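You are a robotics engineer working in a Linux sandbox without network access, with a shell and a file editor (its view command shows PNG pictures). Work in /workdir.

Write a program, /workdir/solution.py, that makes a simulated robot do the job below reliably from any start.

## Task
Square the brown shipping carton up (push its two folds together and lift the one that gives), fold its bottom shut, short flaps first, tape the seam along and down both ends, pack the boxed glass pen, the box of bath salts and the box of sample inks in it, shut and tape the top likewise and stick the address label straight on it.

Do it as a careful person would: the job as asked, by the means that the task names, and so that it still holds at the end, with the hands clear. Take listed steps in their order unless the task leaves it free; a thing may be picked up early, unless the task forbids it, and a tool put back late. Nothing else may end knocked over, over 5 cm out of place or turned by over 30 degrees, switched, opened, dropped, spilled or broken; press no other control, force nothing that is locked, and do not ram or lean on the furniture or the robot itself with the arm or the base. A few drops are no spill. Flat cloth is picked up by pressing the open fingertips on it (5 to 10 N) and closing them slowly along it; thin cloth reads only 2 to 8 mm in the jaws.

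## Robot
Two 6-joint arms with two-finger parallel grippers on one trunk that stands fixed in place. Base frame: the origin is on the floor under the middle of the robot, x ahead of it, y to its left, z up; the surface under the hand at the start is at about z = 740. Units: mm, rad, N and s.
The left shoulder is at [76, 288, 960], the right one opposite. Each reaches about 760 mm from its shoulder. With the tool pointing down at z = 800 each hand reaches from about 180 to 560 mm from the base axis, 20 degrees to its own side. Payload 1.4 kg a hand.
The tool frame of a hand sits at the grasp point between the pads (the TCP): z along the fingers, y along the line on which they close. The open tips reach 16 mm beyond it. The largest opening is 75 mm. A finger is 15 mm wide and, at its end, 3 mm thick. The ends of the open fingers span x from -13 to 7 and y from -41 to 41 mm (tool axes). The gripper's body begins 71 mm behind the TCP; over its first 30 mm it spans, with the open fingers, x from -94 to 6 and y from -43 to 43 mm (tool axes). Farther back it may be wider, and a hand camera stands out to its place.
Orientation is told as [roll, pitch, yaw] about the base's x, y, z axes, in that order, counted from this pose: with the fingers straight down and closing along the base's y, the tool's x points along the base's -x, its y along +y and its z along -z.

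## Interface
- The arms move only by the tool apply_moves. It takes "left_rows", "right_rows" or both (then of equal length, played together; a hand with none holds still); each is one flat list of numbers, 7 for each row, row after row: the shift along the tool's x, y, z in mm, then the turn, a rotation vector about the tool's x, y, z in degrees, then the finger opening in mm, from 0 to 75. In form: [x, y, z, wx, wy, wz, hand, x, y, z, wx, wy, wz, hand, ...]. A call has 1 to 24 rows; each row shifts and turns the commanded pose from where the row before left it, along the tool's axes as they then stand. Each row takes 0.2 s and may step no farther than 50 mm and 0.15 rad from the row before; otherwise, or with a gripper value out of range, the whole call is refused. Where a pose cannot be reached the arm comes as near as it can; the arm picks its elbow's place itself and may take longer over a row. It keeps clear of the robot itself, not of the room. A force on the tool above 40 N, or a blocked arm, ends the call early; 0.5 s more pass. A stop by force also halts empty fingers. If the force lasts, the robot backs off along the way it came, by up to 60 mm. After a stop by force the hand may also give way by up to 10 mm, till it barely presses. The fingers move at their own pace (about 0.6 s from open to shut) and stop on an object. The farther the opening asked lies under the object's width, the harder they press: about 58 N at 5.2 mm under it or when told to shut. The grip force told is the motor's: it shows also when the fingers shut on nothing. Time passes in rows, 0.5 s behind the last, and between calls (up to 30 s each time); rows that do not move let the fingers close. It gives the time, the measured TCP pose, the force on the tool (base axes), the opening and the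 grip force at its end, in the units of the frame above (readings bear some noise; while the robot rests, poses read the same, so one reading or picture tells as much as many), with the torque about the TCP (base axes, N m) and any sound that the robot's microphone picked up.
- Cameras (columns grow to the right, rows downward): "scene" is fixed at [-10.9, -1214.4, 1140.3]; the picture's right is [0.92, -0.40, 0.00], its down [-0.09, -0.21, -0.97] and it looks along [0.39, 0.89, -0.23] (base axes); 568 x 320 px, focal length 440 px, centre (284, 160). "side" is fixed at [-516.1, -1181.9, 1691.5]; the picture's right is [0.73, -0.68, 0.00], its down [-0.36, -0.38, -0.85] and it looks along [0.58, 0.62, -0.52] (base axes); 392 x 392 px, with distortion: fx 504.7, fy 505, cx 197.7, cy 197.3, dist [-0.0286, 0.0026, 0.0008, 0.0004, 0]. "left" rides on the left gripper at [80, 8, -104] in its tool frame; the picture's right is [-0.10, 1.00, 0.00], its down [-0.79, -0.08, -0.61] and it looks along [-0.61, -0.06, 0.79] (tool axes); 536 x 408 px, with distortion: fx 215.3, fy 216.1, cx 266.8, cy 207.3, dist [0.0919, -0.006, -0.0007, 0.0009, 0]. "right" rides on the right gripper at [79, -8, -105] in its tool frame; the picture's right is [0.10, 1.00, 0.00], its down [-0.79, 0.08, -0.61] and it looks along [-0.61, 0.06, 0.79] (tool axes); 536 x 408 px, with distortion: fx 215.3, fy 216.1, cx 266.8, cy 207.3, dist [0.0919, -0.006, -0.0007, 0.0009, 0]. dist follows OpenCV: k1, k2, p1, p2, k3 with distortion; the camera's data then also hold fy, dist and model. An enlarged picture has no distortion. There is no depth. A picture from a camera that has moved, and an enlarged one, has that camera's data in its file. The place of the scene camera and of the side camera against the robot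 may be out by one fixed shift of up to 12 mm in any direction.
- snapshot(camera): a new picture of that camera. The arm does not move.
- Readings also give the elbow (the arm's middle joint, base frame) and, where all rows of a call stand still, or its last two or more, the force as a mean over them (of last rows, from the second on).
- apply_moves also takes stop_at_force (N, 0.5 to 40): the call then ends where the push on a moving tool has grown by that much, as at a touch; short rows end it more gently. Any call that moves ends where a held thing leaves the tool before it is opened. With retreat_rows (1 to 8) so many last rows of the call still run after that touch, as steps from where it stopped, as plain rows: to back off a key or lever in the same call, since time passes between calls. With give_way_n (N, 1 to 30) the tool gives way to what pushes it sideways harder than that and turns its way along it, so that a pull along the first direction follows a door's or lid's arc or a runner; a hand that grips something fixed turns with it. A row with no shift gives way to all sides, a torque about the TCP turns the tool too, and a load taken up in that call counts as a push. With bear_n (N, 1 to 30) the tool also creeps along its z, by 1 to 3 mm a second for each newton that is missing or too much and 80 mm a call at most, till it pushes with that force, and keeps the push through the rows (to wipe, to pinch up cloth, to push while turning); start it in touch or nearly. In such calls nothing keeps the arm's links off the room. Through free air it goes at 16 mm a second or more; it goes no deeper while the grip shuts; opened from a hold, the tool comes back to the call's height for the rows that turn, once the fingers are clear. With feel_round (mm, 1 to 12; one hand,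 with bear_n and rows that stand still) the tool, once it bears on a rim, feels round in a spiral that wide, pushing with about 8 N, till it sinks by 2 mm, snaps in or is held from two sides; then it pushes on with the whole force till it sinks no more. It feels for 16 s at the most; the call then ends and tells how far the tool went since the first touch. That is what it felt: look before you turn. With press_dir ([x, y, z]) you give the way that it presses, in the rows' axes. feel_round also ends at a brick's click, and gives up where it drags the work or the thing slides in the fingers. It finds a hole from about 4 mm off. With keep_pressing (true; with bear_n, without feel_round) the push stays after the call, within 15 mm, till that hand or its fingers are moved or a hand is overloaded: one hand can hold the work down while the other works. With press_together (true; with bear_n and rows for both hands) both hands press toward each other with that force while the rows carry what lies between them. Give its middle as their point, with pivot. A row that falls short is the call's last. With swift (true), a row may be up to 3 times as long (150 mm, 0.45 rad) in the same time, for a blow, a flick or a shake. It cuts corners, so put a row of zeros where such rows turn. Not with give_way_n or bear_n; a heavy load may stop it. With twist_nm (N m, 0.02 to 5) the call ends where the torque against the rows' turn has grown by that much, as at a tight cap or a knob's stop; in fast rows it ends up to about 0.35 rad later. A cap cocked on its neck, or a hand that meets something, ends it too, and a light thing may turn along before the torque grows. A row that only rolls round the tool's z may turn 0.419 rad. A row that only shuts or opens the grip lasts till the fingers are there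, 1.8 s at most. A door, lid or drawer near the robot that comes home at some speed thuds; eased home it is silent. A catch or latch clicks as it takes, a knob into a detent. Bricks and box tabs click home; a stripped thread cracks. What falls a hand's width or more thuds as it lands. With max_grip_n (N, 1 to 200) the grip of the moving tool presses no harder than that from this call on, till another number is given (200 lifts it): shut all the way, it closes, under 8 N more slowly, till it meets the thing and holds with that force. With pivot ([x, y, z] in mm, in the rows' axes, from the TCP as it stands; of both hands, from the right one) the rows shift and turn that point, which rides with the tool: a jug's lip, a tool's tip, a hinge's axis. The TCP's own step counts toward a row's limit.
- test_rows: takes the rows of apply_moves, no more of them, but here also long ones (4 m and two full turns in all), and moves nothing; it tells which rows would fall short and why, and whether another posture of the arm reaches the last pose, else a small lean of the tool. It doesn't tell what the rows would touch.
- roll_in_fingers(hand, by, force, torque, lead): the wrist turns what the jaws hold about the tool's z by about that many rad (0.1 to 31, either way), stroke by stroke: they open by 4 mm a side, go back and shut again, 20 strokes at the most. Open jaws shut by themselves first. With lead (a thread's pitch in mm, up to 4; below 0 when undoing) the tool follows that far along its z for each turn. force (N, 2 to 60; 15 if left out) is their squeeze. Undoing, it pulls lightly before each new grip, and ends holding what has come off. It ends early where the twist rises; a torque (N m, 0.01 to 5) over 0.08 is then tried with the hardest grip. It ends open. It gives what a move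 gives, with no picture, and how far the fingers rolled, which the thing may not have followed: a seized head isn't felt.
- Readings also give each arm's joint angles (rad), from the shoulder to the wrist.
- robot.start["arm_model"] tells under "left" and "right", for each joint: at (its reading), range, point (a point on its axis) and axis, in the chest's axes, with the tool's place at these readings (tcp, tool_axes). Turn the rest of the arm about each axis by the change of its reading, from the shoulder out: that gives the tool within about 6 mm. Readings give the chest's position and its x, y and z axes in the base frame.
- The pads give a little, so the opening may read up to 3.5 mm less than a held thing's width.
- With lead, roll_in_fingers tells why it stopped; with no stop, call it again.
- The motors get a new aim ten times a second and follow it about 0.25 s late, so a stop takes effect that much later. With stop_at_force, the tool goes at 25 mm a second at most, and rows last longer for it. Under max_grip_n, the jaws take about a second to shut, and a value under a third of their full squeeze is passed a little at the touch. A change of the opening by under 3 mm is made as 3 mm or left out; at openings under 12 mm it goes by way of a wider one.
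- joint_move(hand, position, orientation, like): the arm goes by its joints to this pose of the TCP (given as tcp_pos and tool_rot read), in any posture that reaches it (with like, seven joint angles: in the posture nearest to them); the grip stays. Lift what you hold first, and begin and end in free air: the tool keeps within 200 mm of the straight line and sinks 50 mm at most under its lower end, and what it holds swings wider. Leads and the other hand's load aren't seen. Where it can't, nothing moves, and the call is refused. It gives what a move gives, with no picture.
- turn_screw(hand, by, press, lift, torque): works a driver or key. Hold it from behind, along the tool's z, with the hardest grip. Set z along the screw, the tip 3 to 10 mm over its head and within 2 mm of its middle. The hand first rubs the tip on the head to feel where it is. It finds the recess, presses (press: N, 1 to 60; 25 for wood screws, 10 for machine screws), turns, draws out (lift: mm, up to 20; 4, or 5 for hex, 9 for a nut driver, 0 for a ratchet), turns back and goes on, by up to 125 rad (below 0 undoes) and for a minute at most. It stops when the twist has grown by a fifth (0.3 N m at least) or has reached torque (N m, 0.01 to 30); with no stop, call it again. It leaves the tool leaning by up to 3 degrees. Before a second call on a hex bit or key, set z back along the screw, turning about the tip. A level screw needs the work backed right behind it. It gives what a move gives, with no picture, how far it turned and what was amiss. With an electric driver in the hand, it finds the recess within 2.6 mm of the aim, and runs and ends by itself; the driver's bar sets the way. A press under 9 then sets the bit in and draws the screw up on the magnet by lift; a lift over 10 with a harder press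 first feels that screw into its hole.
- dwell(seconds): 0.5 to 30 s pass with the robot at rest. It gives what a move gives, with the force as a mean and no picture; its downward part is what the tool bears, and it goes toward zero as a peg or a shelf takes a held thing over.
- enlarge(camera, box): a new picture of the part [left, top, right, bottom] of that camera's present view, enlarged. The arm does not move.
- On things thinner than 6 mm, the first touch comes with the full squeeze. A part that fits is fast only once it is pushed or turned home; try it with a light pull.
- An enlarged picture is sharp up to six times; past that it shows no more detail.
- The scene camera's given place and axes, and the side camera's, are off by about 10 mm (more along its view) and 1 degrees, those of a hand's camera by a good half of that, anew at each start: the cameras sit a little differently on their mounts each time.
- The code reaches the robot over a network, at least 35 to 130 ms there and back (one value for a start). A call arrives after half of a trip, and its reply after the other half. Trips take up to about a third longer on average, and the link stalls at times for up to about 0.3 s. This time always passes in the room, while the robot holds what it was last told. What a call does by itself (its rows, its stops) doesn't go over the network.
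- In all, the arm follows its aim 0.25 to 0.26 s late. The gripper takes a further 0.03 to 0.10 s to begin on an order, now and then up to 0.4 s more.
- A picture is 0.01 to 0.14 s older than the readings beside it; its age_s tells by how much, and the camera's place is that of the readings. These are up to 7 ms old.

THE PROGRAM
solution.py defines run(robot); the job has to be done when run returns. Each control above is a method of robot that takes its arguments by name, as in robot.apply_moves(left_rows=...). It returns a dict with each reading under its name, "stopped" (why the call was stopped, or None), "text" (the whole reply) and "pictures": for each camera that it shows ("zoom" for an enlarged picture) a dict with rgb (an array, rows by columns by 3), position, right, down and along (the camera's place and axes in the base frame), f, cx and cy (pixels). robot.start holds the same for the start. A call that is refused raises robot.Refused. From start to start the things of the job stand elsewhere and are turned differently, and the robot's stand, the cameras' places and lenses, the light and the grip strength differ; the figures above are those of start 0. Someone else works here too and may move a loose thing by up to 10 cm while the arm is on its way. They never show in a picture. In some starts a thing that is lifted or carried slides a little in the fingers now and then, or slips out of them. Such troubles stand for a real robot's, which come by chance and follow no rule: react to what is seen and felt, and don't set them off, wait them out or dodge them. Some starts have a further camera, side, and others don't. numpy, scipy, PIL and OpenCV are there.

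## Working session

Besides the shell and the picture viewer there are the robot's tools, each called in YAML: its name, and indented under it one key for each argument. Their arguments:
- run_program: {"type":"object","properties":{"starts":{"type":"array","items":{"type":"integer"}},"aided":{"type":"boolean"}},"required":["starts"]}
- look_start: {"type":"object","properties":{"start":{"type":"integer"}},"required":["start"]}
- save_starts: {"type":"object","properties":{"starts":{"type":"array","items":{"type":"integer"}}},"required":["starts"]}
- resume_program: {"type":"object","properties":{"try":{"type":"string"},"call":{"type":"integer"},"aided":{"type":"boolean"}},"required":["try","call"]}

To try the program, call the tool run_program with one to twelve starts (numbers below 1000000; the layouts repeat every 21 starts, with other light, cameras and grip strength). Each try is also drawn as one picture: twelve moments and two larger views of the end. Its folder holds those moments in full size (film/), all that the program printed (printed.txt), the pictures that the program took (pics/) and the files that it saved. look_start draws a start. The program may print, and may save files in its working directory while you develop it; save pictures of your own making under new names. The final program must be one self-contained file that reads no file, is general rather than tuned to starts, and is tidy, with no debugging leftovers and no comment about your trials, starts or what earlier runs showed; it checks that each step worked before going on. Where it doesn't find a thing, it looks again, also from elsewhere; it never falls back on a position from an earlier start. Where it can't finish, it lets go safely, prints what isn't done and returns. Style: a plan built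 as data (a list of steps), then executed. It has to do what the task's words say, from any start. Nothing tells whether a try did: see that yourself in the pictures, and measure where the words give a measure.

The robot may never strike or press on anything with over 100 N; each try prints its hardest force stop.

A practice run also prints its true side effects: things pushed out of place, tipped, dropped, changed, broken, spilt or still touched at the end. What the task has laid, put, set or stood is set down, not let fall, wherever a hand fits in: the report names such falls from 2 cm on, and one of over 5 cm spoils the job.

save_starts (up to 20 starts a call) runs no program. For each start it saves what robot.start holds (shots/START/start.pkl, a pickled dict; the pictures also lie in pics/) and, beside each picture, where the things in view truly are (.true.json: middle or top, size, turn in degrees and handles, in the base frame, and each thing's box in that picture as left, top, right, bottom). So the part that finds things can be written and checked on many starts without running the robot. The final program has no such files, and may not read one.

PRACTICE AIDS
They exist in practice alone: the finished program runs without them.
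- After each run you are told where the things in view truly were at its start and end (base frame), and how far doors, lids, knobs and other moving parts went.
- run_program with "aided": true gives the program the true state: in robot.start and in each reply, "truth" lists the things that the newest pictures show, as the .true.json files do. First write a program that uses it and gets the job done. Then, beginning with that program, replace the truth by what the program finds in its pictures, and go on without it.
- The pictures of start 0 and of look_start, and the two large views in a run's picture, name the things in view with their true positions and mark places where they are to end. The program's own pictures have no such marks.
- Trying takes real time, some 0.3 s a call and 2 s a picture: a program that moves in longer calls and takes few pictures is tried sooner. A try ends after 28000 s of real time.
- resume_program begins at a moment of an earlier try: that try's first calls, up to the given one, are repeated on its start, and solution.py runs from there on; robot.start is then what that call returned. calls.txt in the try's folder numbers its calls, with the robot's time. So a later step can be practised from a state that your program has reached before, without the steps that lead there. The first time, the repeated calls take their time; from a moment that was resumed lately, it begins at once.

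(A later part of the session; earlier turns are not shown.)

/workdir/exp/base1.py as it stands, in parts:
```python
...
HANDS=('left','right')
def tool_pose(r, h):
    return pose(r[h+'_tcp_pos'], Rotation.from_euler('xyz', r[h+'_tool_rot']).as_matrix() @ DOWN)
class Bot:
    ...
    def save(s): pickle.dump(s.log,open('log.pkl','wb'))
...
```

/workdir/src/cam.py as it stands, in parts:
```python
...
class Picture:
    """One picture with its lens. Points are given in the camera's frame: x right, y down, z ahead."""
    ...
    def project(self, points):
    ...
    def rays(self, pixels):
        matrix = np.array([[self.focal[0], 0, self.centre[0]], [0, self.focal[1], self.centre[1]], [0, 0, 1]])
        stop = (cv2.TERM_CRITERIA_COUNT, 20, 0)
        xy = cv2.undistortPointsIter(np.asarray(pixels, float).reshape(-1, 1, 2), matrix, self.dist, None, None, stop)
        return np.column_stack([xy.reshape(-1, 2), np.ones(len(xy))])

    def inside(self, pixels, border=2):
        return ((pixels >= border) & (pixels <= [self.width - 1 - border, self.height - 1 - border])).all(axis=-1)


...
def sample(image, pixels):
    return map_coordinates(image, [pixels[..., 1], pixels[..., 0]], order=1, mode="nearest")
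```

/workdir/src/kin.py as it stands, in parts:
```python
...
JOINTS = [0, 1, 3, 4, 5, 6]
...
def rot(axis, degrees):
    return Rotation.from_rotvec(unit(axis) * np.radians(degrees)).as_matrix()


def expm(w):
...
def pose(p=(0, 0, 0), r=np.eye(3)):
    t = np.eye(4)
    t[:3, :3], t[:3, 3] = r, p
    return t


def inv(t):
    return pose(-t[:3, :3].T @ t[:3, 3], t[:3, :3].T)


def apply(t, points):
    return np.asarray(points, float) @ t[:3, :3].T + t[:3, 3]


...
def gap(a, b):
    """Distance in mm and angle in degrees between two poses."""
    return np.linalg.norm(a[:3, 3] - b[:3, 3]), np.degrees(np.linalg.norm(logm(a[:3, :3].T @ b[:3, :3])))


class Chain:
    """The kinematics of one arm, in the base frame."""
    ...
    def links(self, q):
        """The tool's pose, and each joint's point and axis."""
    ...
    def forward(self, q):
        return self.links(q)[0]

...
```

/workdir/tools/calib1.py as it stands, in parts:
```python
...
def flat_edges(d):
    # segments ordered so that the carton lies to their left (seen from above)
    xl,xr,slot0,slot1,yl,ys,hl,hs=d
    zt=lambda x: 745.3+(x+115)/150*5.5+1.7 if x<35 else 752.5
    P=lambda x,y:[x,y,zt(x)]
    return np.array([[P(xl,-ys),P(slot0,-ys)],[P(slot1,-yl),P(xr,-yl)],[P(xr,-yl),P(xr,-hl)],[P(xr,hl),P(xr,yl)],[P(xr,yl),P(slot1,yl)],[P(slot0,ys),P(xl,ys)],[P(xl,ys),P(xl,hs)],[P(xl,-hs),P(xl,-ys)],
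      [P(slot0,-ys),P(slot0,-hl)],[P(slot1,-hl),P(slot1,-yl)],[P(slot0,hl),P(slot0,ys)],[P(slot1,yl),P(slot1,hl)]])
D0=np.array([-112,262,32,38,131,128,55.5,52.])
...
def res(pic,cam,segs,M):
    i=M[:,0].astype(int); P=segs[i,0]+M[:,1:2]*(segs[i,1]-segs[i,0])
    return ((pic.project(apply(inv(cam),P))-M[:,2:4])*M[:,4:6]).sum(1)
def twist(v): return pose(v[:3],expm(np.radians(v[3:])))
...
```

View /tmp/m.png

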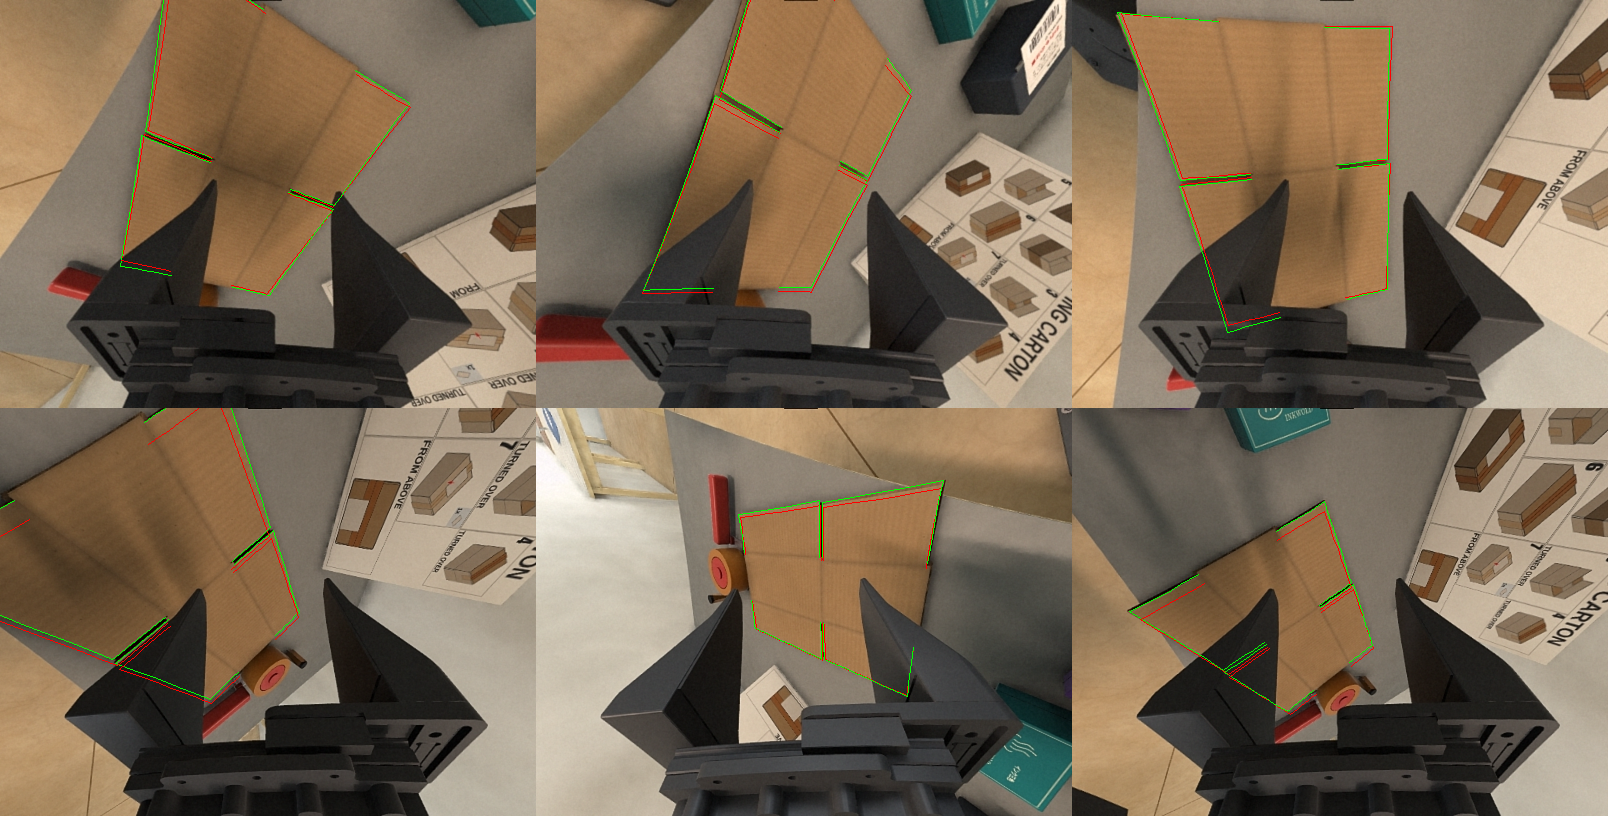

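```bash
cd /workdir; cat > tools/calib2.py <<'E'
import pickle,sys
src=open('/workdir/tools/calib1.py').read().split("if __name__")[0]; exec(src)
views=pickle.load(open(sys.argv[1]+'/views.pkl','rb'))
st=pickle.load(open(f'/workdir/shots/{sys.argv[2]}/start.pkl','rb'))
chest=pose(st['chest position'],np.array(st['chest axes']).T)
bad=[int(a) for a in sys.argv[3:]]
def grav(ch,q):
    t,p,a=ch.links(q)
    coms=[(p[1]+p[2])/2,(p[2]+p[3])/2,(p[3]+p[4])/2,p[5],apply(t,[-30,0,-90])]
    m=[1.4,1.0,0.45,0.4,0.9]
    return np.array([sum(mm*9.81e-3*np.cross(c-p[j],-Z)@a[j] for k,(c,mm) in enumerate(zip(coms,m)) if k+1>=j) for j in range(6)])
for h in HANDS:
    ch=Chain(st['arm_model'][h],chest)
    V=[v for v in views if v['h']==h and v['l']['n'] not in bad and len(v['M'])>100]
    for v in V:
        v['P']=Picture(v['pic']); v['read']=tool_pose(v['l']['r'],h)
        q=np.array(v['l']['r'][h+'_joint angles'])[JOINTS]; v['q']=q
        v['fkerr']=gap(ch.forward(q),v['read']); v['g']=grav(ch,q); v['e']=v['l']['qc'][h]-q
    print(h,'fk vs read',np.max([v['fkerr'] for v in V],0))
    print(np.array([np.r_[v['g'],np.degrees(v['e'])] for v in V]))
    def cam(x,v):
        dq=np.radians(x[:6]+x[6:12]*v['g']+x[12:18]*np.tanh(v['g']/0.05)+x[18:24]*np.tanh(v['e']/0.001))
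        return inv(v['C']@pose([x[30],x[31],0],rot(Z,x[32])))@ch.forward(v['q']+dq)@inv(ch.forward(v['q']))@v['P'].read@twist(x[24:30])
    for name,sig in dict(mount=[1e-3]*24,off=[2]*6+[1e-3]*18,offsag=[2]*6+[1]*6+[1e-3]*12,offsagback=[2]*6+[1]*12+[1e-3]*6,all=[2]*6+[1]*18).items():
        sig=np.r_[sig,5,5,5,1,1,1,.4,.4,.3,[2]*8]
        f=lambda x:np.concatenate([res(v['P'],cam(x,v),flat_edges(D0+x[33:]),v['M'][::3]) for v in V]+[x/sig*.5])
        s=least_squares(f,np.zeros(len(sig)),loss='soft_l1',f_scale=0.5,x_scale=sig,max_nfev=30)
        print(name,'med',np.median(abs(s.fun)).round(3),'p90',np.percentile(abs(s.fun),90).round(2));print('   off',s.x[:6],'sag',s.x[6:12],'back',s.x[12:18],'dir',s.x[18:24],'\n   mount',s.x[24:30],'carton',s.x[30:33],D0+s.x[33:])
E
python3 tools/calib2.py runs/004_start8 8 49 55
```

```text
left fk vs read [1.05 0.14]
[[ 0.   11.34  6.14  0.57 -0.27  0.04 -0.23  1.08 -1.22 -0.05  0.52 -0.04]
 [ 0.   13.22  5.89  0.58 -0.41  0.07 -0.16  1.66 -2.42  1.21  0.8  -0.25]
 [ 0.   12.99  5.59  0.38  0.14 -0.02 -0.37 -1.08  0.54 -0.38 -0.52  0.09]
 [ 0.   11.65  5.98  0.42 -0.69  0.09 -0.18  0.33  0.35  0.32 -0.42 -0.18]
 [ 0.   10.35  6.15  0.62  0.63 -0.08 -0.35 -0.74  0.23 -0.16 -0.47  0.32]
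 [ 0.   12.64  5.88  0.44  0.43 -0.06  0.32  1.08 -1.62  0.95  0.67 -0.18]
 [ 0.   12.03  5.63  0.31 -0.45  0.07  0.16 -1.35 -0.03 -0.15  0.6  -0.41]
 [ 0.   13.49  5.65  0.49  0.36 -0.05 -0.08  1.85 -2.93  1.12 -0.38  0.65]
 [ 0.   10.68  5.74  0.65 -0.67  0.1   0.12 -1.16  0.6  -0.46  0.56 -0.39]
 [ 0.   12.12  5.93  0.41  0.28 -0.04 -0.28  0.65 -0.4   0.16 -0.43  0.27]
 [ 0.   12.38  6.16  0.61 -0.64  0.08  0.08  0.31  0.46 -1.02  0.74 -0.76]
 [ 0.   14.32  6.32  0.81 -0.41  0.08 -0.24  2.68 -4.16  1.63 -0.49  0.41]
 [ 0.   11.24  6.29  0.97  0.47 -0.08 -0.25 -1.06  0.51 -0.51 -0.54  0.3 ]
 [ 0.   12.35  6.19  0.62 -0.38  0.06  0.17  0.49 -0.34  0.26  0.34 -0.5 ]]
mount med 0.407 p90 1.11
   off [ 0.  0.  0. -0. -0. -0.] sag [-0.    0.01  0.    0.   -0.    0.  ] back [-0.  0.  0. -0.  0.  0.] dir [-0.07 -0.   -0.   -0.    0.   -0.  ] 
   mount [ 0.54  4.59  6.49 -0.43  0.35 -1.05] carton [-0.33  0.69  0.49] [-113.07  258.65   31.18   37.28  131.28  129.29   54.24   51.52]
off med 0.285 p90 0.92
   off [ 0.05  0.06  0.64 -1.35 -0.35 -0.71] sag [-0.  0.  0.  0. -0.  0.] back [-0.  0.  0. -0.  0.  0.] dir [-0.06 -0.   -0.   -0.    0.   -0.  ] 
   mount [-0.43  5.68  4.86 -0.08  0.83 -1.27] carton [0.38 0.06 0.16] [-109.75  266.88   35.13   41.42  132.25  129.25   54.96   51.99]
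offsag med 0.255 p90 0.82
   off [ 0.02 -1.66  2.32 -1.49 -0.35 -0.09] sag [-0.    0.07 -0.18  0.81  0.71  1.29] back [-0. -0.  0. -0.  0. -0.] dir [-0.04 -0.   -0.   -0.    0.   -0.  ] 
   mount [ 0.51  4.1  10.3   0.04  0.47 -0.78] carton [0.24 0.03 0.22] [-110.25  262.86   33.54   39.79  131.21  128.55   54.85   52.07]
offsagback med 0.235 p90 0.77
   off [ 0.04 -0.81  1.6  -1.08 -0.37  0.07] sag [ 0.    0.05 -0.17  0.69  0.    1.56] back [ 0.   -0.19  0.33 -0.25  0.19  0.1 ] dir [-0.05 -0.   -0.   -0.    0.   -0.  ] 
   mount [ 0.88  3.47 11.11 -0.22  0.35 -0.59] carton [0.31 0.05 0.12] [-109.33  262.96   33.94   40.21  130.75  127.94   55.04   52.1 ]
all med 0.198 p90 0.54
   off [ 0.07 -0.55  1.47 -0.97 -0.41 -0.59] sag [ 0.    0.03 -0.17  0.58 -0.37 -0.05] back [ 0.   -0.13  0.31 -0.22  0.21  0.11] dir [-0.08 -0.03 -0.09 -0.07  0.03 -0.16] 
   mount [ 0.15  3.57 11.08 -0.43  0.7  -1.07] carton [0.4  0.08 0.  ] [-108.2   266.19   35.57   41.91  131.22  128.3    55.24   52.01]
right fk vs read [0.61 0.19]
[[ 0.    9.83  5.5   0.04  0.16 -0.01  0.14  1.11 -0.52  0.3  -0.44  0.2 ]
 [ 0.    8.28  5.09 -0.04  0.47 -0.06  0.02 -0.68  0.36 -0.22 -0.72 -0.24]
 [ 0.   10.    5.68  0.25  0.38 -0.02  0.37  0.54 -0.19  0.17  0.2   0.58]
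 [ 0.    8.63  5.45 -0.12  0.35 -0.03  0.06 -0.93 -0.11  0.07 -0.16 -0.47]
 [ 0.    7.33  5.16  0.21 -0.54  0.07  0.19 -0.83  0.62 -0.68  0.83 -0.34]
 [ 0.    5.36  5.75  0.34 -0.32  0.05 -0.08 -0.37  0.22  0.41 -0.51  0.33]
 [ 0.    7.41  5.14 -0.18 -0.37  0.06  0.41  0.96 -0.89  0.15  0.48  0.62]
 [ 0.    5.83  5.64  0.09  0.08 -0.01 -0.01 -0.42  0.16  0.28 -0.5  -0.33]
 [ 0.    4.6   5.78  0.24  0.53 -0.07  0.25 -0.52  0.68 -0.69 -0.4   0.4 ]
 [ 0.    9.11  5.38  0.01 -0.55  0.05  0.1   0.49 -0.11 -0.4   0.64 -0.42]
 [ 0.   11.51  4.84 -0.56 -0.6   0.06  0.04  0.83  0.02 -0.37  0.91  0.24]
 [ 0.    9.33  5.15 -0.28  0.57 -0.04 -0.19 -1.15  0.61 -0.33 -0.8   0.5 ]
 [ 0.   11.39  5.15 -0.4   0.2  -0.04  0.2   0.65 -0.53  0.23  0.43 -0.52]
 [ 0.    6.03  5.57  0.2  -0.22  0.03  0.09 -1.01  0.9  -0.44  0.68  0.24]
 [ 0.    5.94  5.77  0.25 -0.37  0.05 -0.25 -1.    0.06  0.03  0.51 -0.64]
 [ 0.    7.54  5.69  0.22  0.46 -0.06 -0.23  0.75 -0.77  0.11 -0.57  0.4 ]]
mount med 0.858 p90 3.79
   off [-0.    0.   -0.   -0.   -0.26 -0.  ] sag [-0.    0.03 -0.28  0.    0.    0.  ] back [ 0.    0.   -0.    0.23  0.    0.  ] dir [-0.    0.   -0.    0.   -0.01 -0.  ] 
   mount [-4.03 -2.39  8.46 -0.1  -0.17  1.35] carton [-0.04  7.14 -0.7 ] [-109.35  263.85   34.03   40.    130.37  127.42  -27.59   50.28]
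off med 0.31 p90 1.02
   off [-0.74 -0.98  1.32 -3.14 -1.72 -0.54] sag [ 0.    0.02  0.    0.   -0.    0.  ] back [-0.   -0.    0.    0.03  0.    0.  ] dir [-0.08  0.   -0.    0.    0.    0.  ] 
   mount [-4.2   1.45  1.29  0.47 -0.87 -0.09] carton [0.05 6.43 0.06] [-110.56  263.96   33.66   39.72  132.19  128.88   55.14   52.21]
offsag med 0.28 p90 0.9
   off [-0.78 -1.6   1.49 -2.69 -1.67 -0.33] sag [ 0.    0.08 -0.1   0.72  0.43 -1.11] back [ 0. -0.  0.  0.  0. -0.] dir [-0.09 -0.    0.   -0.   -0.   -0.  ] 
   mount [-4.25  1.04  2.68  0.72 -0.74 -0.28] carton [0.05 6.38 0.05] [-110.68  264.52   33.92   39.98  132.07  128.87   55.42   52.1 ]
offsagback med 0.262 p90 0.82
   off [-0.85 -1.43  1.58 -2.8  -1.68  0.28] sag [ 0.    0.09 -0.11  0.4  -0.21  1.15] back [ 0.   -0.3   0.33  0.07  0.25 -0.08] dir [-0.04 -0.    0.   -0.   -0.   -0.  ] 
   mount [-5.31  1.07  2.39  0.55 -0.42 -0.66] carton [ 0.01  4.75 -0.12] [-110.29  264.02   34.06   40.09  131.7   128.58   54.97   52.07]
all med 0.234 p90 0.77
   off [-0.8  -1.19  1.2  -2.84 -1.7  -0.43] sag [ 0.    0.08 -0.07  0.34 -0.12  0.53] back [-0.   -0.27  0.26  0.09  0.14 -0.06] dir [-0.14 -0.05 -0.04 -0.01 -0.04 -0.03] 
   mount [-3.84  0.76  3.12  0.51 -0.85 -0.28] carton [0.06 5.56 0.06] [-109.62  263.76   34.23   40.26  131.39  128.18   54.93   51.94]
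```

```bash
cd /workdir
python3 - <<'E'
import pickle,numpy as np,cv2
from PIL import Image
T=[]
for s in range(12):
    st=pickle.load(open(f'/workdir/shots/{s}/start.pkl','rb'))
    p=st['pictures']['right']; print(s,p['rgb'].shape,p['f'],p['fy'],p['cx'],p['cy'],p['dist'],list(st['pictures']), st['left_tcp_pos'],st['right_tcp_pos'])
    T.append((255*(p['rgb'][140:]/255.)**0.6).astype(np.uint8))
Image.fromarray(np.vstack([np.hstack(T[i:i+3]) for i in range(0,12,3)])).save('/tmp/m.png')
E
```

```text
0 (408, 536, 3) 215.3 216.1 266.8 207.3 [ 0.0919 -0.006  -0.0007  0.0009  0.    ] ['scene', 'right', 'left', 'side'] [325.4, 74.7, 957.8] [346.6, -258.2, 955.4]
1 (408, 536, 3) 215.3 216.1 266.8 207.3 [ 0.0919 -0.006  -0.0007  0.0009  0.    ] ['scene', 'right', 'left', 'side'] [320.5, 85.2, 957.0] [284.9, -173.2, 1001.6]
2 (408, 536, 3) 215.3 216.1 266.8 207.3 [ 0.0919 -0.006  -0.0007  0.0009  0.    ] ['scene', 'right', 'left', 'side'] [314.2, 114.6, 955.6] [351.4, -181.4, 955.4]
3 (408, 536, 3) 215.3 216.1 266.8 207.3 [ 0.0919 -0.006  -0.0007  0.0009  0.    ] ['scene', 'right', 'left', 'side'] [339.9, 201.6, 955.4] [303.5, -129.4, 955.9]
4 (408, 536, 3) 215.3 216.1 266.8 207.3 [ 0.0919 -0.006  -0.0007  0.0009  0.    ] ['scene', 'right', 'left', 'side'] [314.0, 112.1, 985.5] [335.3, -206.7, 955.0]
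5 (408, 536, 3) 215.3 216.1 266.8 207.3 [ 0.0919 -0.006  -0.0007  0.0009  0.    ] ['scene', 'right', 'left', 'side'] [268.0, 60.2, 956.0] [293.6, -156.8, 987.1]
6 (408, 536, 3) 215.3 216.1 266.8 207.3 [ 0.0919 -0.006  -0.0007  0.0009  0.    ] ['scene', 'right', 'left', 'side'] [342.3, 195.5, 955.6] [261.5, -75.9, 977.7]
7 (408, 536, 3) 215.3 216.1 266.8 207.3 [ 0.0919 -0.006  -0.0007  0.0009  0.    ] ['scene', 'right', 'left', 'side'] [265.1, 60.0, 956.3] [351.3, -230.5, 955.1]
8 (408, 536, 3) 215.3 216.1 266.8 207.3 [ 0.0919 -0.006  -0.0007  0.0009  0.    ] ['scene', 'right', 'left', 'side'] [285.5, 431.2, 954.5] [342.1, -253.1, 997.2]
9 (408, 536, 3) 215.3 216.1 266.8 207.3 [ 0.0919 -0.006  -0.0007  0.0009  0.    ] ['scene', 'right', 'left', 'side'] [266.2, 457.3, 1018.1] [256.7, -88.6, 1008.9]
10 (408, 536, 3) 215.3 216.1 266.8 207.3 [ 0.0919 -0.006  -0.0007  0.0009  0.    ] ['scene', 'right', 'left', 'side'] [288.1, 417.9, 954.2] [288.6, -167.3, 1011.4]
11 (408, 536, 3) 215.3 216.1 266.8 207.3 [ 0.0919 -0.006  -0.0007  0.0009  0.    ] ['scene', 'right', 'left', 'side'] [263.5, 466.3, 1025.7] [292.7, -155.5, 1017.9]
```

View /tmp/m.png

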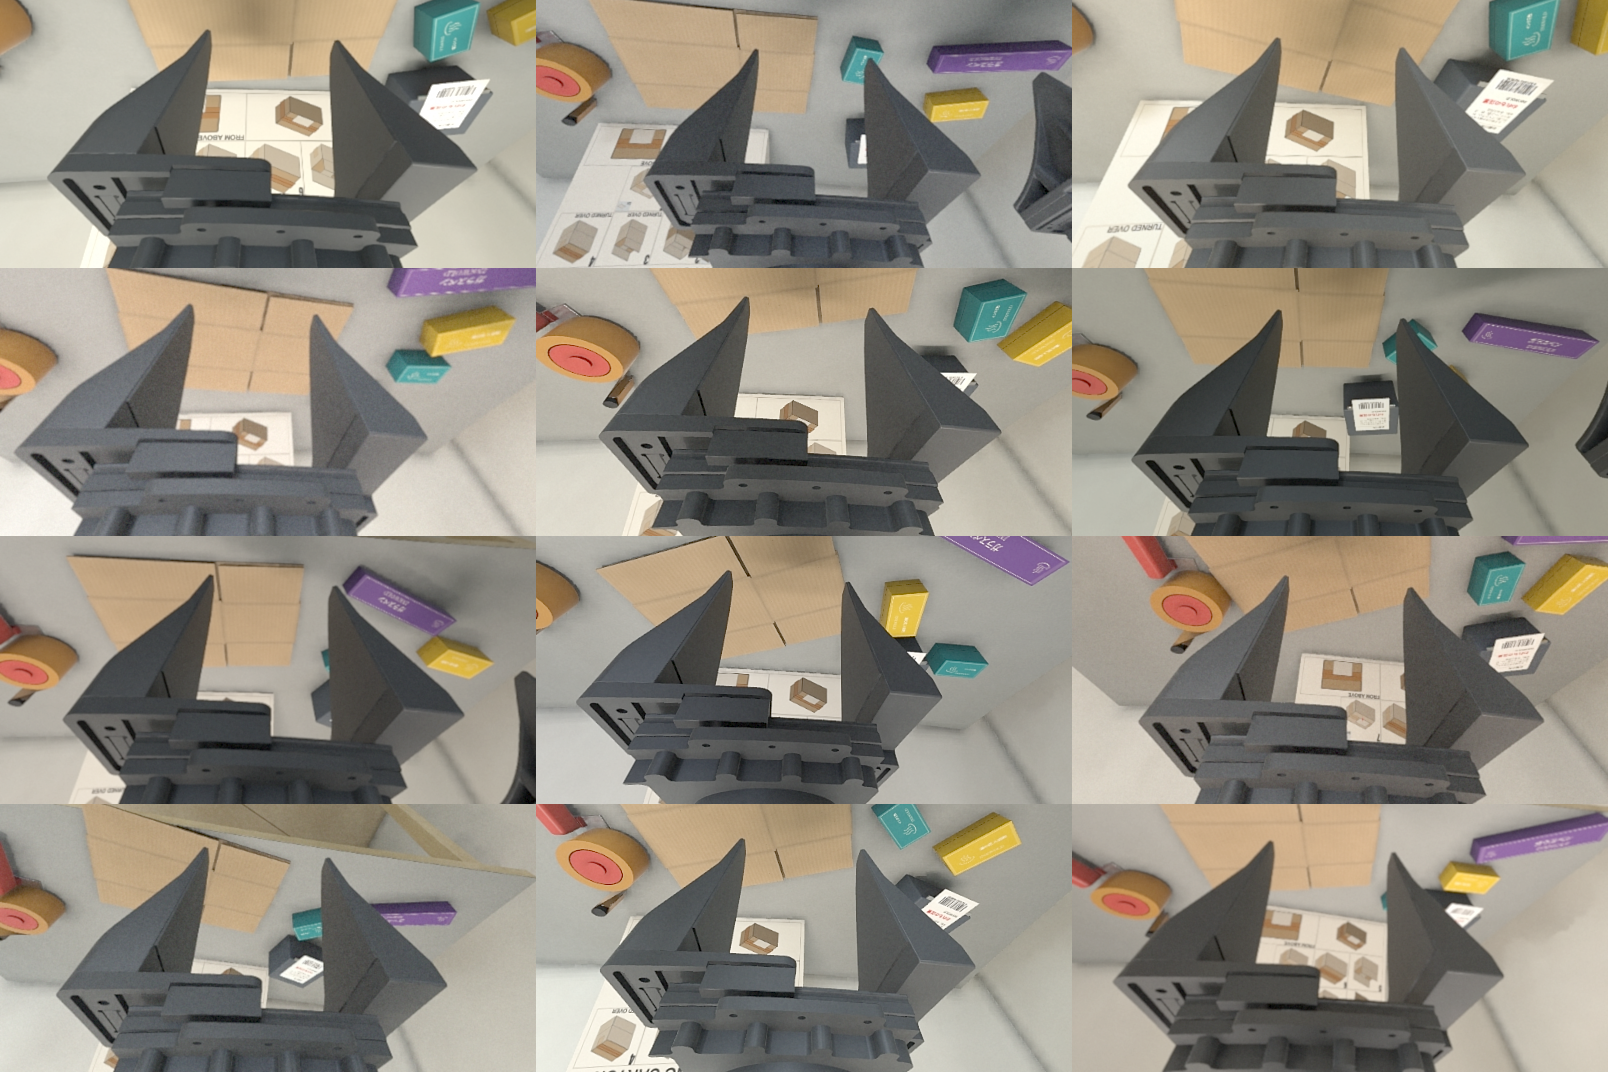

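```bash
cd /workdir; cat > src/fit.py <<'E'
def twist(v):
    """The pose for three shifts in mm and a rotation vector in degrees."""
    return pose(v[:3], expm(np.radians(v[3:6])))


def solve(residuals, x, sigma, centre=None, scale=1.0, rounds=6):
    """Robust least squares with a Gaussian prior. Gives the solution and its covariance."""
    x, sigma = np.array(x, float), np.asarray(sigma, float)
    centre = np.zeros(len(x)) if centre is None else np.asarray(centre, float)
    steps = np.diag(np.minimum(sigma, 1.0) * 1e-3)
    for _ in range(rounds):
        r = residuals(x)
        jac = np.column_stack([(residuals(x + s) - r) / s.max() for s in steps])
        step = np.zeros(len(x))
        for _ in range(5):
            weight = 1 / (1 + ((r + jac @ step) / scale) ** 2) / scale ** 2 / 4
            normal = jac.T @ (jac * weight[:, None]) + np.diag(sigma ** -2.0)
            step = -np.linalg.solve(normal, jac.T @ (weight * r) + (x - centre) / sigma ** 2)
        x += step
        if np.abs(step).max() < 0.02:
            break
    return x, np.linalg.inv(normal)


def along(segments, spacing):
    """Evenly spread places on line segments, as segment numbers and fractions."""
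    counts = np.maximum(2, np.linalg.norm(segments[:, 1] - segments[:, 0], axis=1) / spacing).astype(int)
    return np.repeat(np.arange(len(segments)), counts), np.concatenate([(np.arange(n) + 0.5) / n for n in counts])


class Edges:
    """Where the edges of a model are found in a picture.

    Segments are given in the camera's frame. With sign 1 the feature is higher on the right of a segment
    as the picture shows it, with -1 on its left, with 0 on either side."""

    def __init__(self, picture, feature, segments, search, least, sign=1, spacing=5.0, hidden=None):
        self.picture = picture
        index, part = along(segments, spacing)
        a, b = segments[index, 0], segments[index, 1]
        points = a + part[:, None] * (b - a)
        pixels = picture.project(points)
        tangent = picture.project(points + 0.01 * (b - a)) - pixels
        tangent /= np.linalg.norm(tangent, axis=1, keepdims=True) + 1e-9
        normal = tangent[:, ::-1] * [-1, 1]
        seen = picture.inside(pixels, 4) & (points[:, 2] > 15)
        if hidden is not None:
            seen &= ~hidden(points, pixels, index)
        offsets = np.arange(-search - 1.5, search + 1.6, 0.5)
        line = pixels[:, None] + offsets[None, :, None] * normal[:, None]
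        profile = sum(sample(feature, line + k * tangent[:, None]) for k in (-1.2, 0, 1.2)) / 3
        slope = gaussian_filter1d(profile, 1.4, axis=1, order=1) * 2
        sign = np.broadcast_to(sign, len(segments))[index, None]
        slope = np.where(sign == 0, np.abs(slope), slope * sign)
        slope[~picture.inside(line)] = 0
        peak = (slope[:, 3:-3] >= slope[:, 2:-4]) & (slope[:, 3:-3] >= slope[:, 4:-2])
        score = np.minimum(slope[:, 3:-3], 4 * least) + 0.05 * slope[:, 3:-3]
        j = np.argmax(peak * score * (1 - 0.4 * np.abs(offsets[3:-3]) / search), axis=1) + 3
        k = np.arange(len(j))
        before, here, after = slope[k, j - 1], slope[k, j], slope[k, j + 1]
        shift = offsets[j] + 0.25 * np.clip((before - after) / np.minimum(before - 2 * here + after, -1e-6), -1, 1)
        found = seen & (here > least) & peak[k, j - 3]
        self.expected = np.bincount(index[seen], minlength=len(segments))
        self.index, self.part, self.normal = index[found], part[found], normal[found]
        self.pixels = (pixels + shift[:, None] * normal)[found]

    def residuals(self, segments):
        a, b = segments[self.index, 0], segments[self.index, 1]
        pixels = self.picture.project(a + self.part[:, None] * (b - a)) if len(a) else self.pixels
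        return ((pixels - self.pixels) * self.normal).sum(axis=1)

    def support(self, segments, within=1.0):
        """For each segment, how many of its places lie on an edge."""
        return np.bincount(self.index[np.abs(self.residuals(segments)) < within], minlength=len(self.expected))


def chain_of(points):
    points = np.asarray(points, float)
    return np.stack([points[:-1], points[1:]], axis=1)
E
cat > tools/lib.py <<'E'
import pickle,sys,glob,json
for _f in ['src/kin.py','src/cam.py','src/fit.py','exp/base1.py']: exec(open('/workdir/'+_f).read())
def draw(im,pic,segs,col,scale=1):
    for a,b in segs:
        P=np.linspace(a,b,10); P=P[P[:,2]>10]
        if len(P)>1: cv2.polylines(im,[(((pic.project(P)+.5)*scale-.5)*16).round().astype(np.int32)],False,col,1,cv2.LINE_AA,4)
def sheet(tiles,cols,out='/tmp/m.png'):
    h=max(t.shape[0] for t in tiles);w=max(t.shape[1] for t in tiles)
    M=np.zeros((h*((len(tiles)+cols-1)//cols),w*cols,3),np.uint8)
    for k,t in enumerate(tiles): M[k//cols*h:k//cols*h+t.shape[0],k%cols*w:k%cols*w+t.shape[1]]=t
    Image.fromarray(M).save(out)
E
cat > tools/finger.py <<'E'
exec(open('/workdir/tools/lib.py').read())
ZO=np.array([16,10,0,-12,-24,-36,-48,-60,-70.]); ZI=np.array([16,8,0,-10,-20,-30.])
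def model(m):
    w,xo,u=m[:9],m[9:18],m[18:24]; zb,yb=m[24:26]
    out=[]
    for sg in(-1,1):
        outer=np.column_stack([xo,sg*(37.5+w),np.r_[ZO[:-1],zb]])
        inner=np.column_stack([u,np.full(6,sg*37.5),ZI])
        pts=np.vstack([inner[::-1],outer,[[-25,sg*(37.5+yb),zb]]])
        out.append(chain_of(pts if sg>0 else pts[::-1]))
    return np.vstack(out)
V=[]
for s in range(20):
    st=pickle.load(open(f'/workdir/shots/{s}/start.pkl','rb'))
    for h in HANDS:
        p=Picture(st['pictures'][h]); V.append(dict(s=s,h=h,p=p,m=inv(tool_pose(st,h))@p.read,f=-np.log(p.rgb.mean(2)+15),raw=st['pictures'][h]['rgb']))
v=[v for v in V if v['s']==8 and v['h']=='right'][0]
cam=v['m']@twist(np.array([-4,1,2.5,.5,-.8,-.3]))
def hit(px,ax,val):
    r=v['p'].rays(np.array(px)/1.4)@cam[:3,:3].T; return cam[:3,3]+r*((val-cam[ax,3])/r[:,ax])[:,None]
print(hit([(297,253),(245,307),(195,348),(155,378),(95,455),(472,268),(520,325),(560,360),(605,395),(660,455)],0,6))
print(hit([(304,257),(298,330),(280,428)],1,-37.5),hit([(464,285),(464,350),(468,455)],1,37.5))
m=np.r_[3,4,6,9,13,17,21,22,23,[6]*9,-2,-10,-13,-19,-26,-34,-70,23]; m0=m.copy()
ms=np.r_[[4]*9,1,[2]*8,[6]*6,2,4]
S=[6,6,6,.6,.6,.6]
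for v in V: v['x']=np.zeros(6)
seg=lambda m,v,x:apply(inv(v['m']@twist(x)),model(m))
for search,sc in((25,5),(20,4),(12,2),(8,1.5),(5,1),(4,.7),(3,.5),(2,.4),(2,.3)):
    for v in V:
        v['e']=Edges(v['p'],v['f'],seg(m,v,v['x']),search,0.05,spacing=3)
        v['x'],_=solve(lambda x:v['e'].residuals(seg(m,v,x)),v['x'],S,scale=sc)
    if search<=12:
        from scipy.sparse import lil_matrix
        def f(z): return np.concatenate([v['e'].residuals(seg(z[:26],v,z[26+6*i:32+6*i]))/sc/2 for i,v in enumerate(V)])
        z=np.r_[m,np.concatenate([v['x'] for v in V])]; sig=np.r_[ms,S*len(V)]; c=np.r_[m0,np.zeros(6*len(V))]
        z,_=solve(lambda z:f(z)*2*sc,z,sig,c,scale=sc,rounds=2); m=z[:26]
        for i,v in enumerate(V): v['x']=z[26+6*i:32+6*i]
    print(search,np.median(np.abs(np.concatenate([v['e'].residuals(seg(m,v,v['x'])) for v in V]))))
print(m[:9],m[9:18],m[18:],sep='\n'); XX=np.array([v['x'] for v in V]); print(XX.mean(0),XX.std(0)); print(XX[16:18])
print([ (v['e'].support(seg(m,v,v['x'])).sum()/v['e'].expected.sum()).round(2).item() for v in V])
np.save('/workdir/tools/finger.npy',m)
T=[]
for v in V[:2]+V[16:18]:
    im=cv2.resize((255*(v['raw']/255.)**0.6).astype(np.uint8),None,fx=1.6,fy=1.6); draw(im,v['p'],seg(m,v,v['x']),(0,255,0),1.6); T.append(im[240:])
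sheet(T,2)
E
time python3 tools/finger.py
```

```text
[[  6.   -39.25  11.51]
 [  6.   -48.52 -25.6 ]
 [  6.   -55.59 -44.04]
 [  6.   -60.12 -54.15]
 [  6.   -60.62 -72.01]
 [  6.    38.56  11.7 ]
 [  6.    46.59 -23.56]
 [  6.    53.2  -38.16]
 [  6.    59.69 -49.45]
 [  6.    62.54 -64.51]]
[[  0.92 -37.5   16.83]
 [-26.06 -37.5   -3.39]
 [-43.82 -37.5  -39.52]] [[ -3.26  37.5   11.28]
 [-22.25  37.5  -11.38]
 [-46.02  37.5  -44.09]]
25 1.62737682049853
20 1.4406027398956625
12 0.43181394929999417
8 0.36614683797461844
5 0.2915112627115187
4 0.23609613135361573
3 0.1993943521745814
2 0.18020303263245074
2 0.1643545672094809
[ 0.55  1.46  4.25  6.68 11.04 16.57 22.   18.1  26.06]
[ 5.86  7.83  6.63  6.32  6.92  6.54  6.26 13.01  1.59]
[ -4.45 -11.82 -18.63 -25.26 -31.84 -38.41 -66.24  25.95]
[-0.85  0.38  0.81 -0.06 -0.05 -0.01] [3.53 2.85 5.65 0.35 0.42 0.44]
[[ 3.47  2.82  8.51 -0.39 -0.27 -0.08]
 [-4.92 -0.1   5.15  0.46 -0.59 -0.76]]
[0.71, 0.84, 0.75, 0.84, 0.86, 0.81, 0.84, 0.58, 0.53, 0.72, 0.8, 0.83, 0.84, 0.83, 0.84, 0.81, 0.84, 0.85, 0.69, 0.82, 0.55, 0.75, 0.79, 0.78, 0.87, 0.79, 0.83, 0.78, 0.86, 0.54, 0.58, 0.85, 0.87, 0.76, 0.54, 0.52, 0.84, 0.5, 0.85, 0.83]
real	0m16.225s
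user	0m17.883s
sys	0m0.244s
```

View /tmp/m.png

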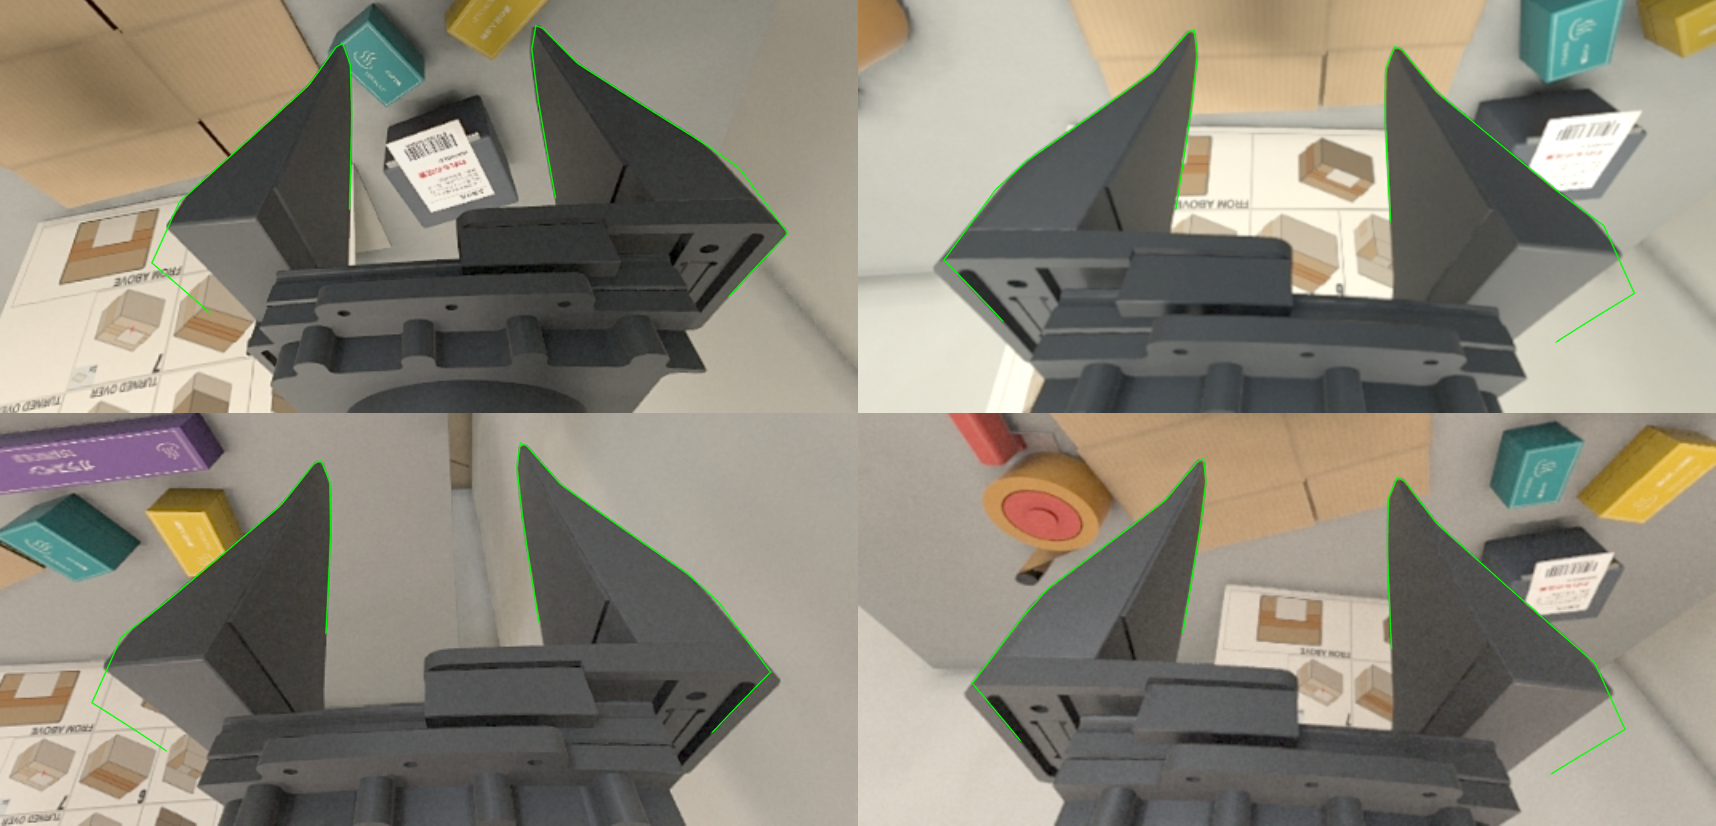

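```bash
cd /workdir; cat > tools/finger.py <<'E'
exec(open('/workdir/tools/lib.py').read())
# right hand: finger A at y<0, finger B at y>0
A=np.array([[-38.4,0,-30],[-25.3,0,-10],[-11.8,0,8],[-4.5,0,16],[6,1,16],[6.5,2,8],[6.5,6.5,-12],[6.5,11,-24],[6.5,16.5,-36],[6.5,21.5,-48],[6,23,-56],[6,24,-71],[-25,24,-71.]])
B=np.array([[-38.4,0,-30],[-25.3,0,-10],[-11.8,0,8],[-4.5,0,16],[6,1,16],[6.5,2,8],[6.5,6.5,-12],[6.5,11,-24],[6.5,16.5,-36],[6.5,21.5,-48],[6,23.5,-56],[6,24.5,-62],[-25,24,-71.]])
sg=np.array([[5,.01,.01]]*3+[[3,.01,.2],[.5,1.5,.2]]+[[.7,3,.01]]*6+[[1,3,3],[.01,3,4]])
m0=np.r_[A[:10].ravel(),A[10:].ravel(),B[10:].ravel()]; ms=np.r_[sg.ravel(),sg[10:].ravel()]; N=len(m0)
def fingers(m):
    P=m.reshape(-1,3); return P[:13],np.vstack([P[:10],P[13:]])
def model(m,h):
    out=[]
    for P,s in zip(fingers(m),(-1,1) if h=='right' else (1,-1)):
        pts=(P+[0,37.5,0])*[1,s,1]
        out.append(chain_of(pts if s>0 else pts[::-1]))
    return np.vstack(out)
V=[]
for s in range(20):
    st=pickle.load(open(f'/workdir/shots/{s}/start.pkl','rb'))
    for h in HANDS:
        p=Picture(st['pictures'][h]); V.append(dict(s=s,h=h,p=p,m=inv(tool_pose(st,h))@p.read,f=-np.log(p.rgb.mean(2)+15),raw=st['pictures'][h]['rgb']))
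m=m0.copy(); S=[5,5,6,.5,.5,.5]
seg=lambda m,v,x:apply(inv(v['m']@twist(x)),model(m,v['h']))
def coarse(v):
    s=model(m,v['h']); i,p=along(s,6); a=apply(inv(v['m']),s[i,0]+p[:,None]*(s[i,1]-s[i,0])); t=(s[i,1]-s[i,0])@v['m'][:3,:3]
    g=np.stack(np.meshgrid(np.arange(-12,12.1,1),np.arange(-12,12.1,1),np.arange(-18,18.1,1.5)),-1).reshape(-1,3)
    u=v['p'].project((a[None]-g[:,None]).reshape(-1,3)).reshape(len(g),-1,2)
    n=v['p'].project(a+.01*t)-v['p'].project(a); n=n[:,::-1]*[-1,1]/np.linalg.norm(n,axis=1,keepdims=True)
    f=cv2.GaussianBlur(v['f'],(0,0),1)
    sc=np.clip(sample(f,u+3*n)-sample(f,u-3*n),-.5,.5).mean(1)
    return np.r_[g[sc.argmax()],0,0,0]
for rep in range(2):
  for v in V: v['x']=coarse(v)
  for search,sc in((5,1),(4,.7),(3,.5),(2,.4),(2,.3)):
    for v in V:
        v['e']=Edges(v['p'],v['f'],seg(m,v,v['x']),search,0.05,spacing=3)
    def f(z): return np.concatenate([v['e'].residuals(seg(z[:N],v,z[N+6*i:N+6+6*i])) for i,v in enumerate(V)])
    z=np.r_[m,np.concatenate([v['x'] for v in V])]; sig=np.r_[ms,S*len(V)]; c=np.r_[m0,np.zeros(6*len(V))]
    z,_=solve(f,z,sig,c,scale=sc,rounds=2); m=z[:N]
    for i,v in enumerate(V): v['x']=z[N+6*i:N+6+6*i]
  print(search,np.median(np.abs(np.concatenate([v['e'].residuals(seg(m,v,v['x'])) for v in V]))))
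print(m.reshape(-1,3).round(1).tolist()); XX=np.array([v['x'] for v in V]); print(XX.mean(0),XX.std(0)); print(XX[16:18])
print([ (v['e'].support(seg(m,v,v['x'])).sum()/v['e'].expected.sum()).round(2).item() for v in V])
print(V[0]['m'],V[1]['m'],V[2]['m'],V[3]['m'],sep='\n')
np.save('/workdir/tools/finger.npy',m)
T=[]
for v in V[:2]+V[16:18]:
    im=cv2.resize((255*(v['raw']/255.)**0.6).astype(np.uint8),None,fx=1.2,fy=1.2); draw(im,v['p'],seg(m,v,v['x']),(0,255,0),1.2); T.append(im[180:])
sheet(T,2)
E
time python3 tools/finger.py
```

```text
2 0.12304554547078089
2 0.1164425217807099
[[-37.7, 0.0, -30.0], [-25.4, 0.0, -10.0], [-12.3, -0.0, 8.0], [-4.0, -0.0, 15.9], [6.2, 0.9, 16.0], [6.6, 2.7, 8.0], [6.0, 6.7, -12.0], [6.6, 11.0, -24.0], [6.6, 16.1, -36.0], [5.9, 22.0, -48.0], [6.1, 22.6, -56.0], [4.0, 24.2, -69.0], [-25.0, 24.4, -68.8], [7.9, 22.8, -56.0], [6.4, 24.0, -62.0], [-25.0, 24.0, -62.1]]
[-0.73  0.66  1.24  0.   -0.1  -0.03] [3.63 3.   6.79 0.32 0.25 0.36]
[[ 3.07  3.27  8.9  -0.22 -0.11 -0.15]
 [-5.32  0.06  5.69  0.49 -0.4  -0.76]]
[1.0, 0.79, 0.94, 0.94, 0.95, 0.94, 1.0, 0.74, 0.98, 0.97, 0.94, 0.96, 0.98, 0.97, 0.94, 0.97, 1.0, 0.94, 0.93, 0.94, 0.83, 0.96, 0.84, 0.94, 1.0, 0.83, 0.94, 0.95, 1.0, 0.91, 1.0, 0.99, 0.96, 0.96, 0.94, 0.81, 0.95, 0.71, 0.98, 0.84]
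[[  -0.1    -0.79   -0.61   79.52]
 [   1.     -0.08   -0.06    7.53]
 [   0.     -0.61    0.79 -103.98]
 [   0.      0.      0.      1.  ]]
[[   0.1    -0.79   -0.61   79.51]
 [   1.      0.08    0.06   -7.31]
 [  -0.     -0.61    0.79 -104.47]
 [   0.      0.      0.      1.  ]]
[[  -0.1    -0.79   -0.61   79.38]
 [   1.     -0.08   -0.06    8.7 ]
 [  -0.     -0.61    0.79 -105.16]
 [   0.      0.      0.      1.  ]]
[[   0.1    -0.79   -0.61   79.3 ]
 [   1.      0.08    0.06   -8.26]
 [   0.     -0.61    0.79 -104.29]
 [   0.      0.      0.      1.  ]]
real	0m28.179s
user	0m30.249s
sys	0m0.764s
```

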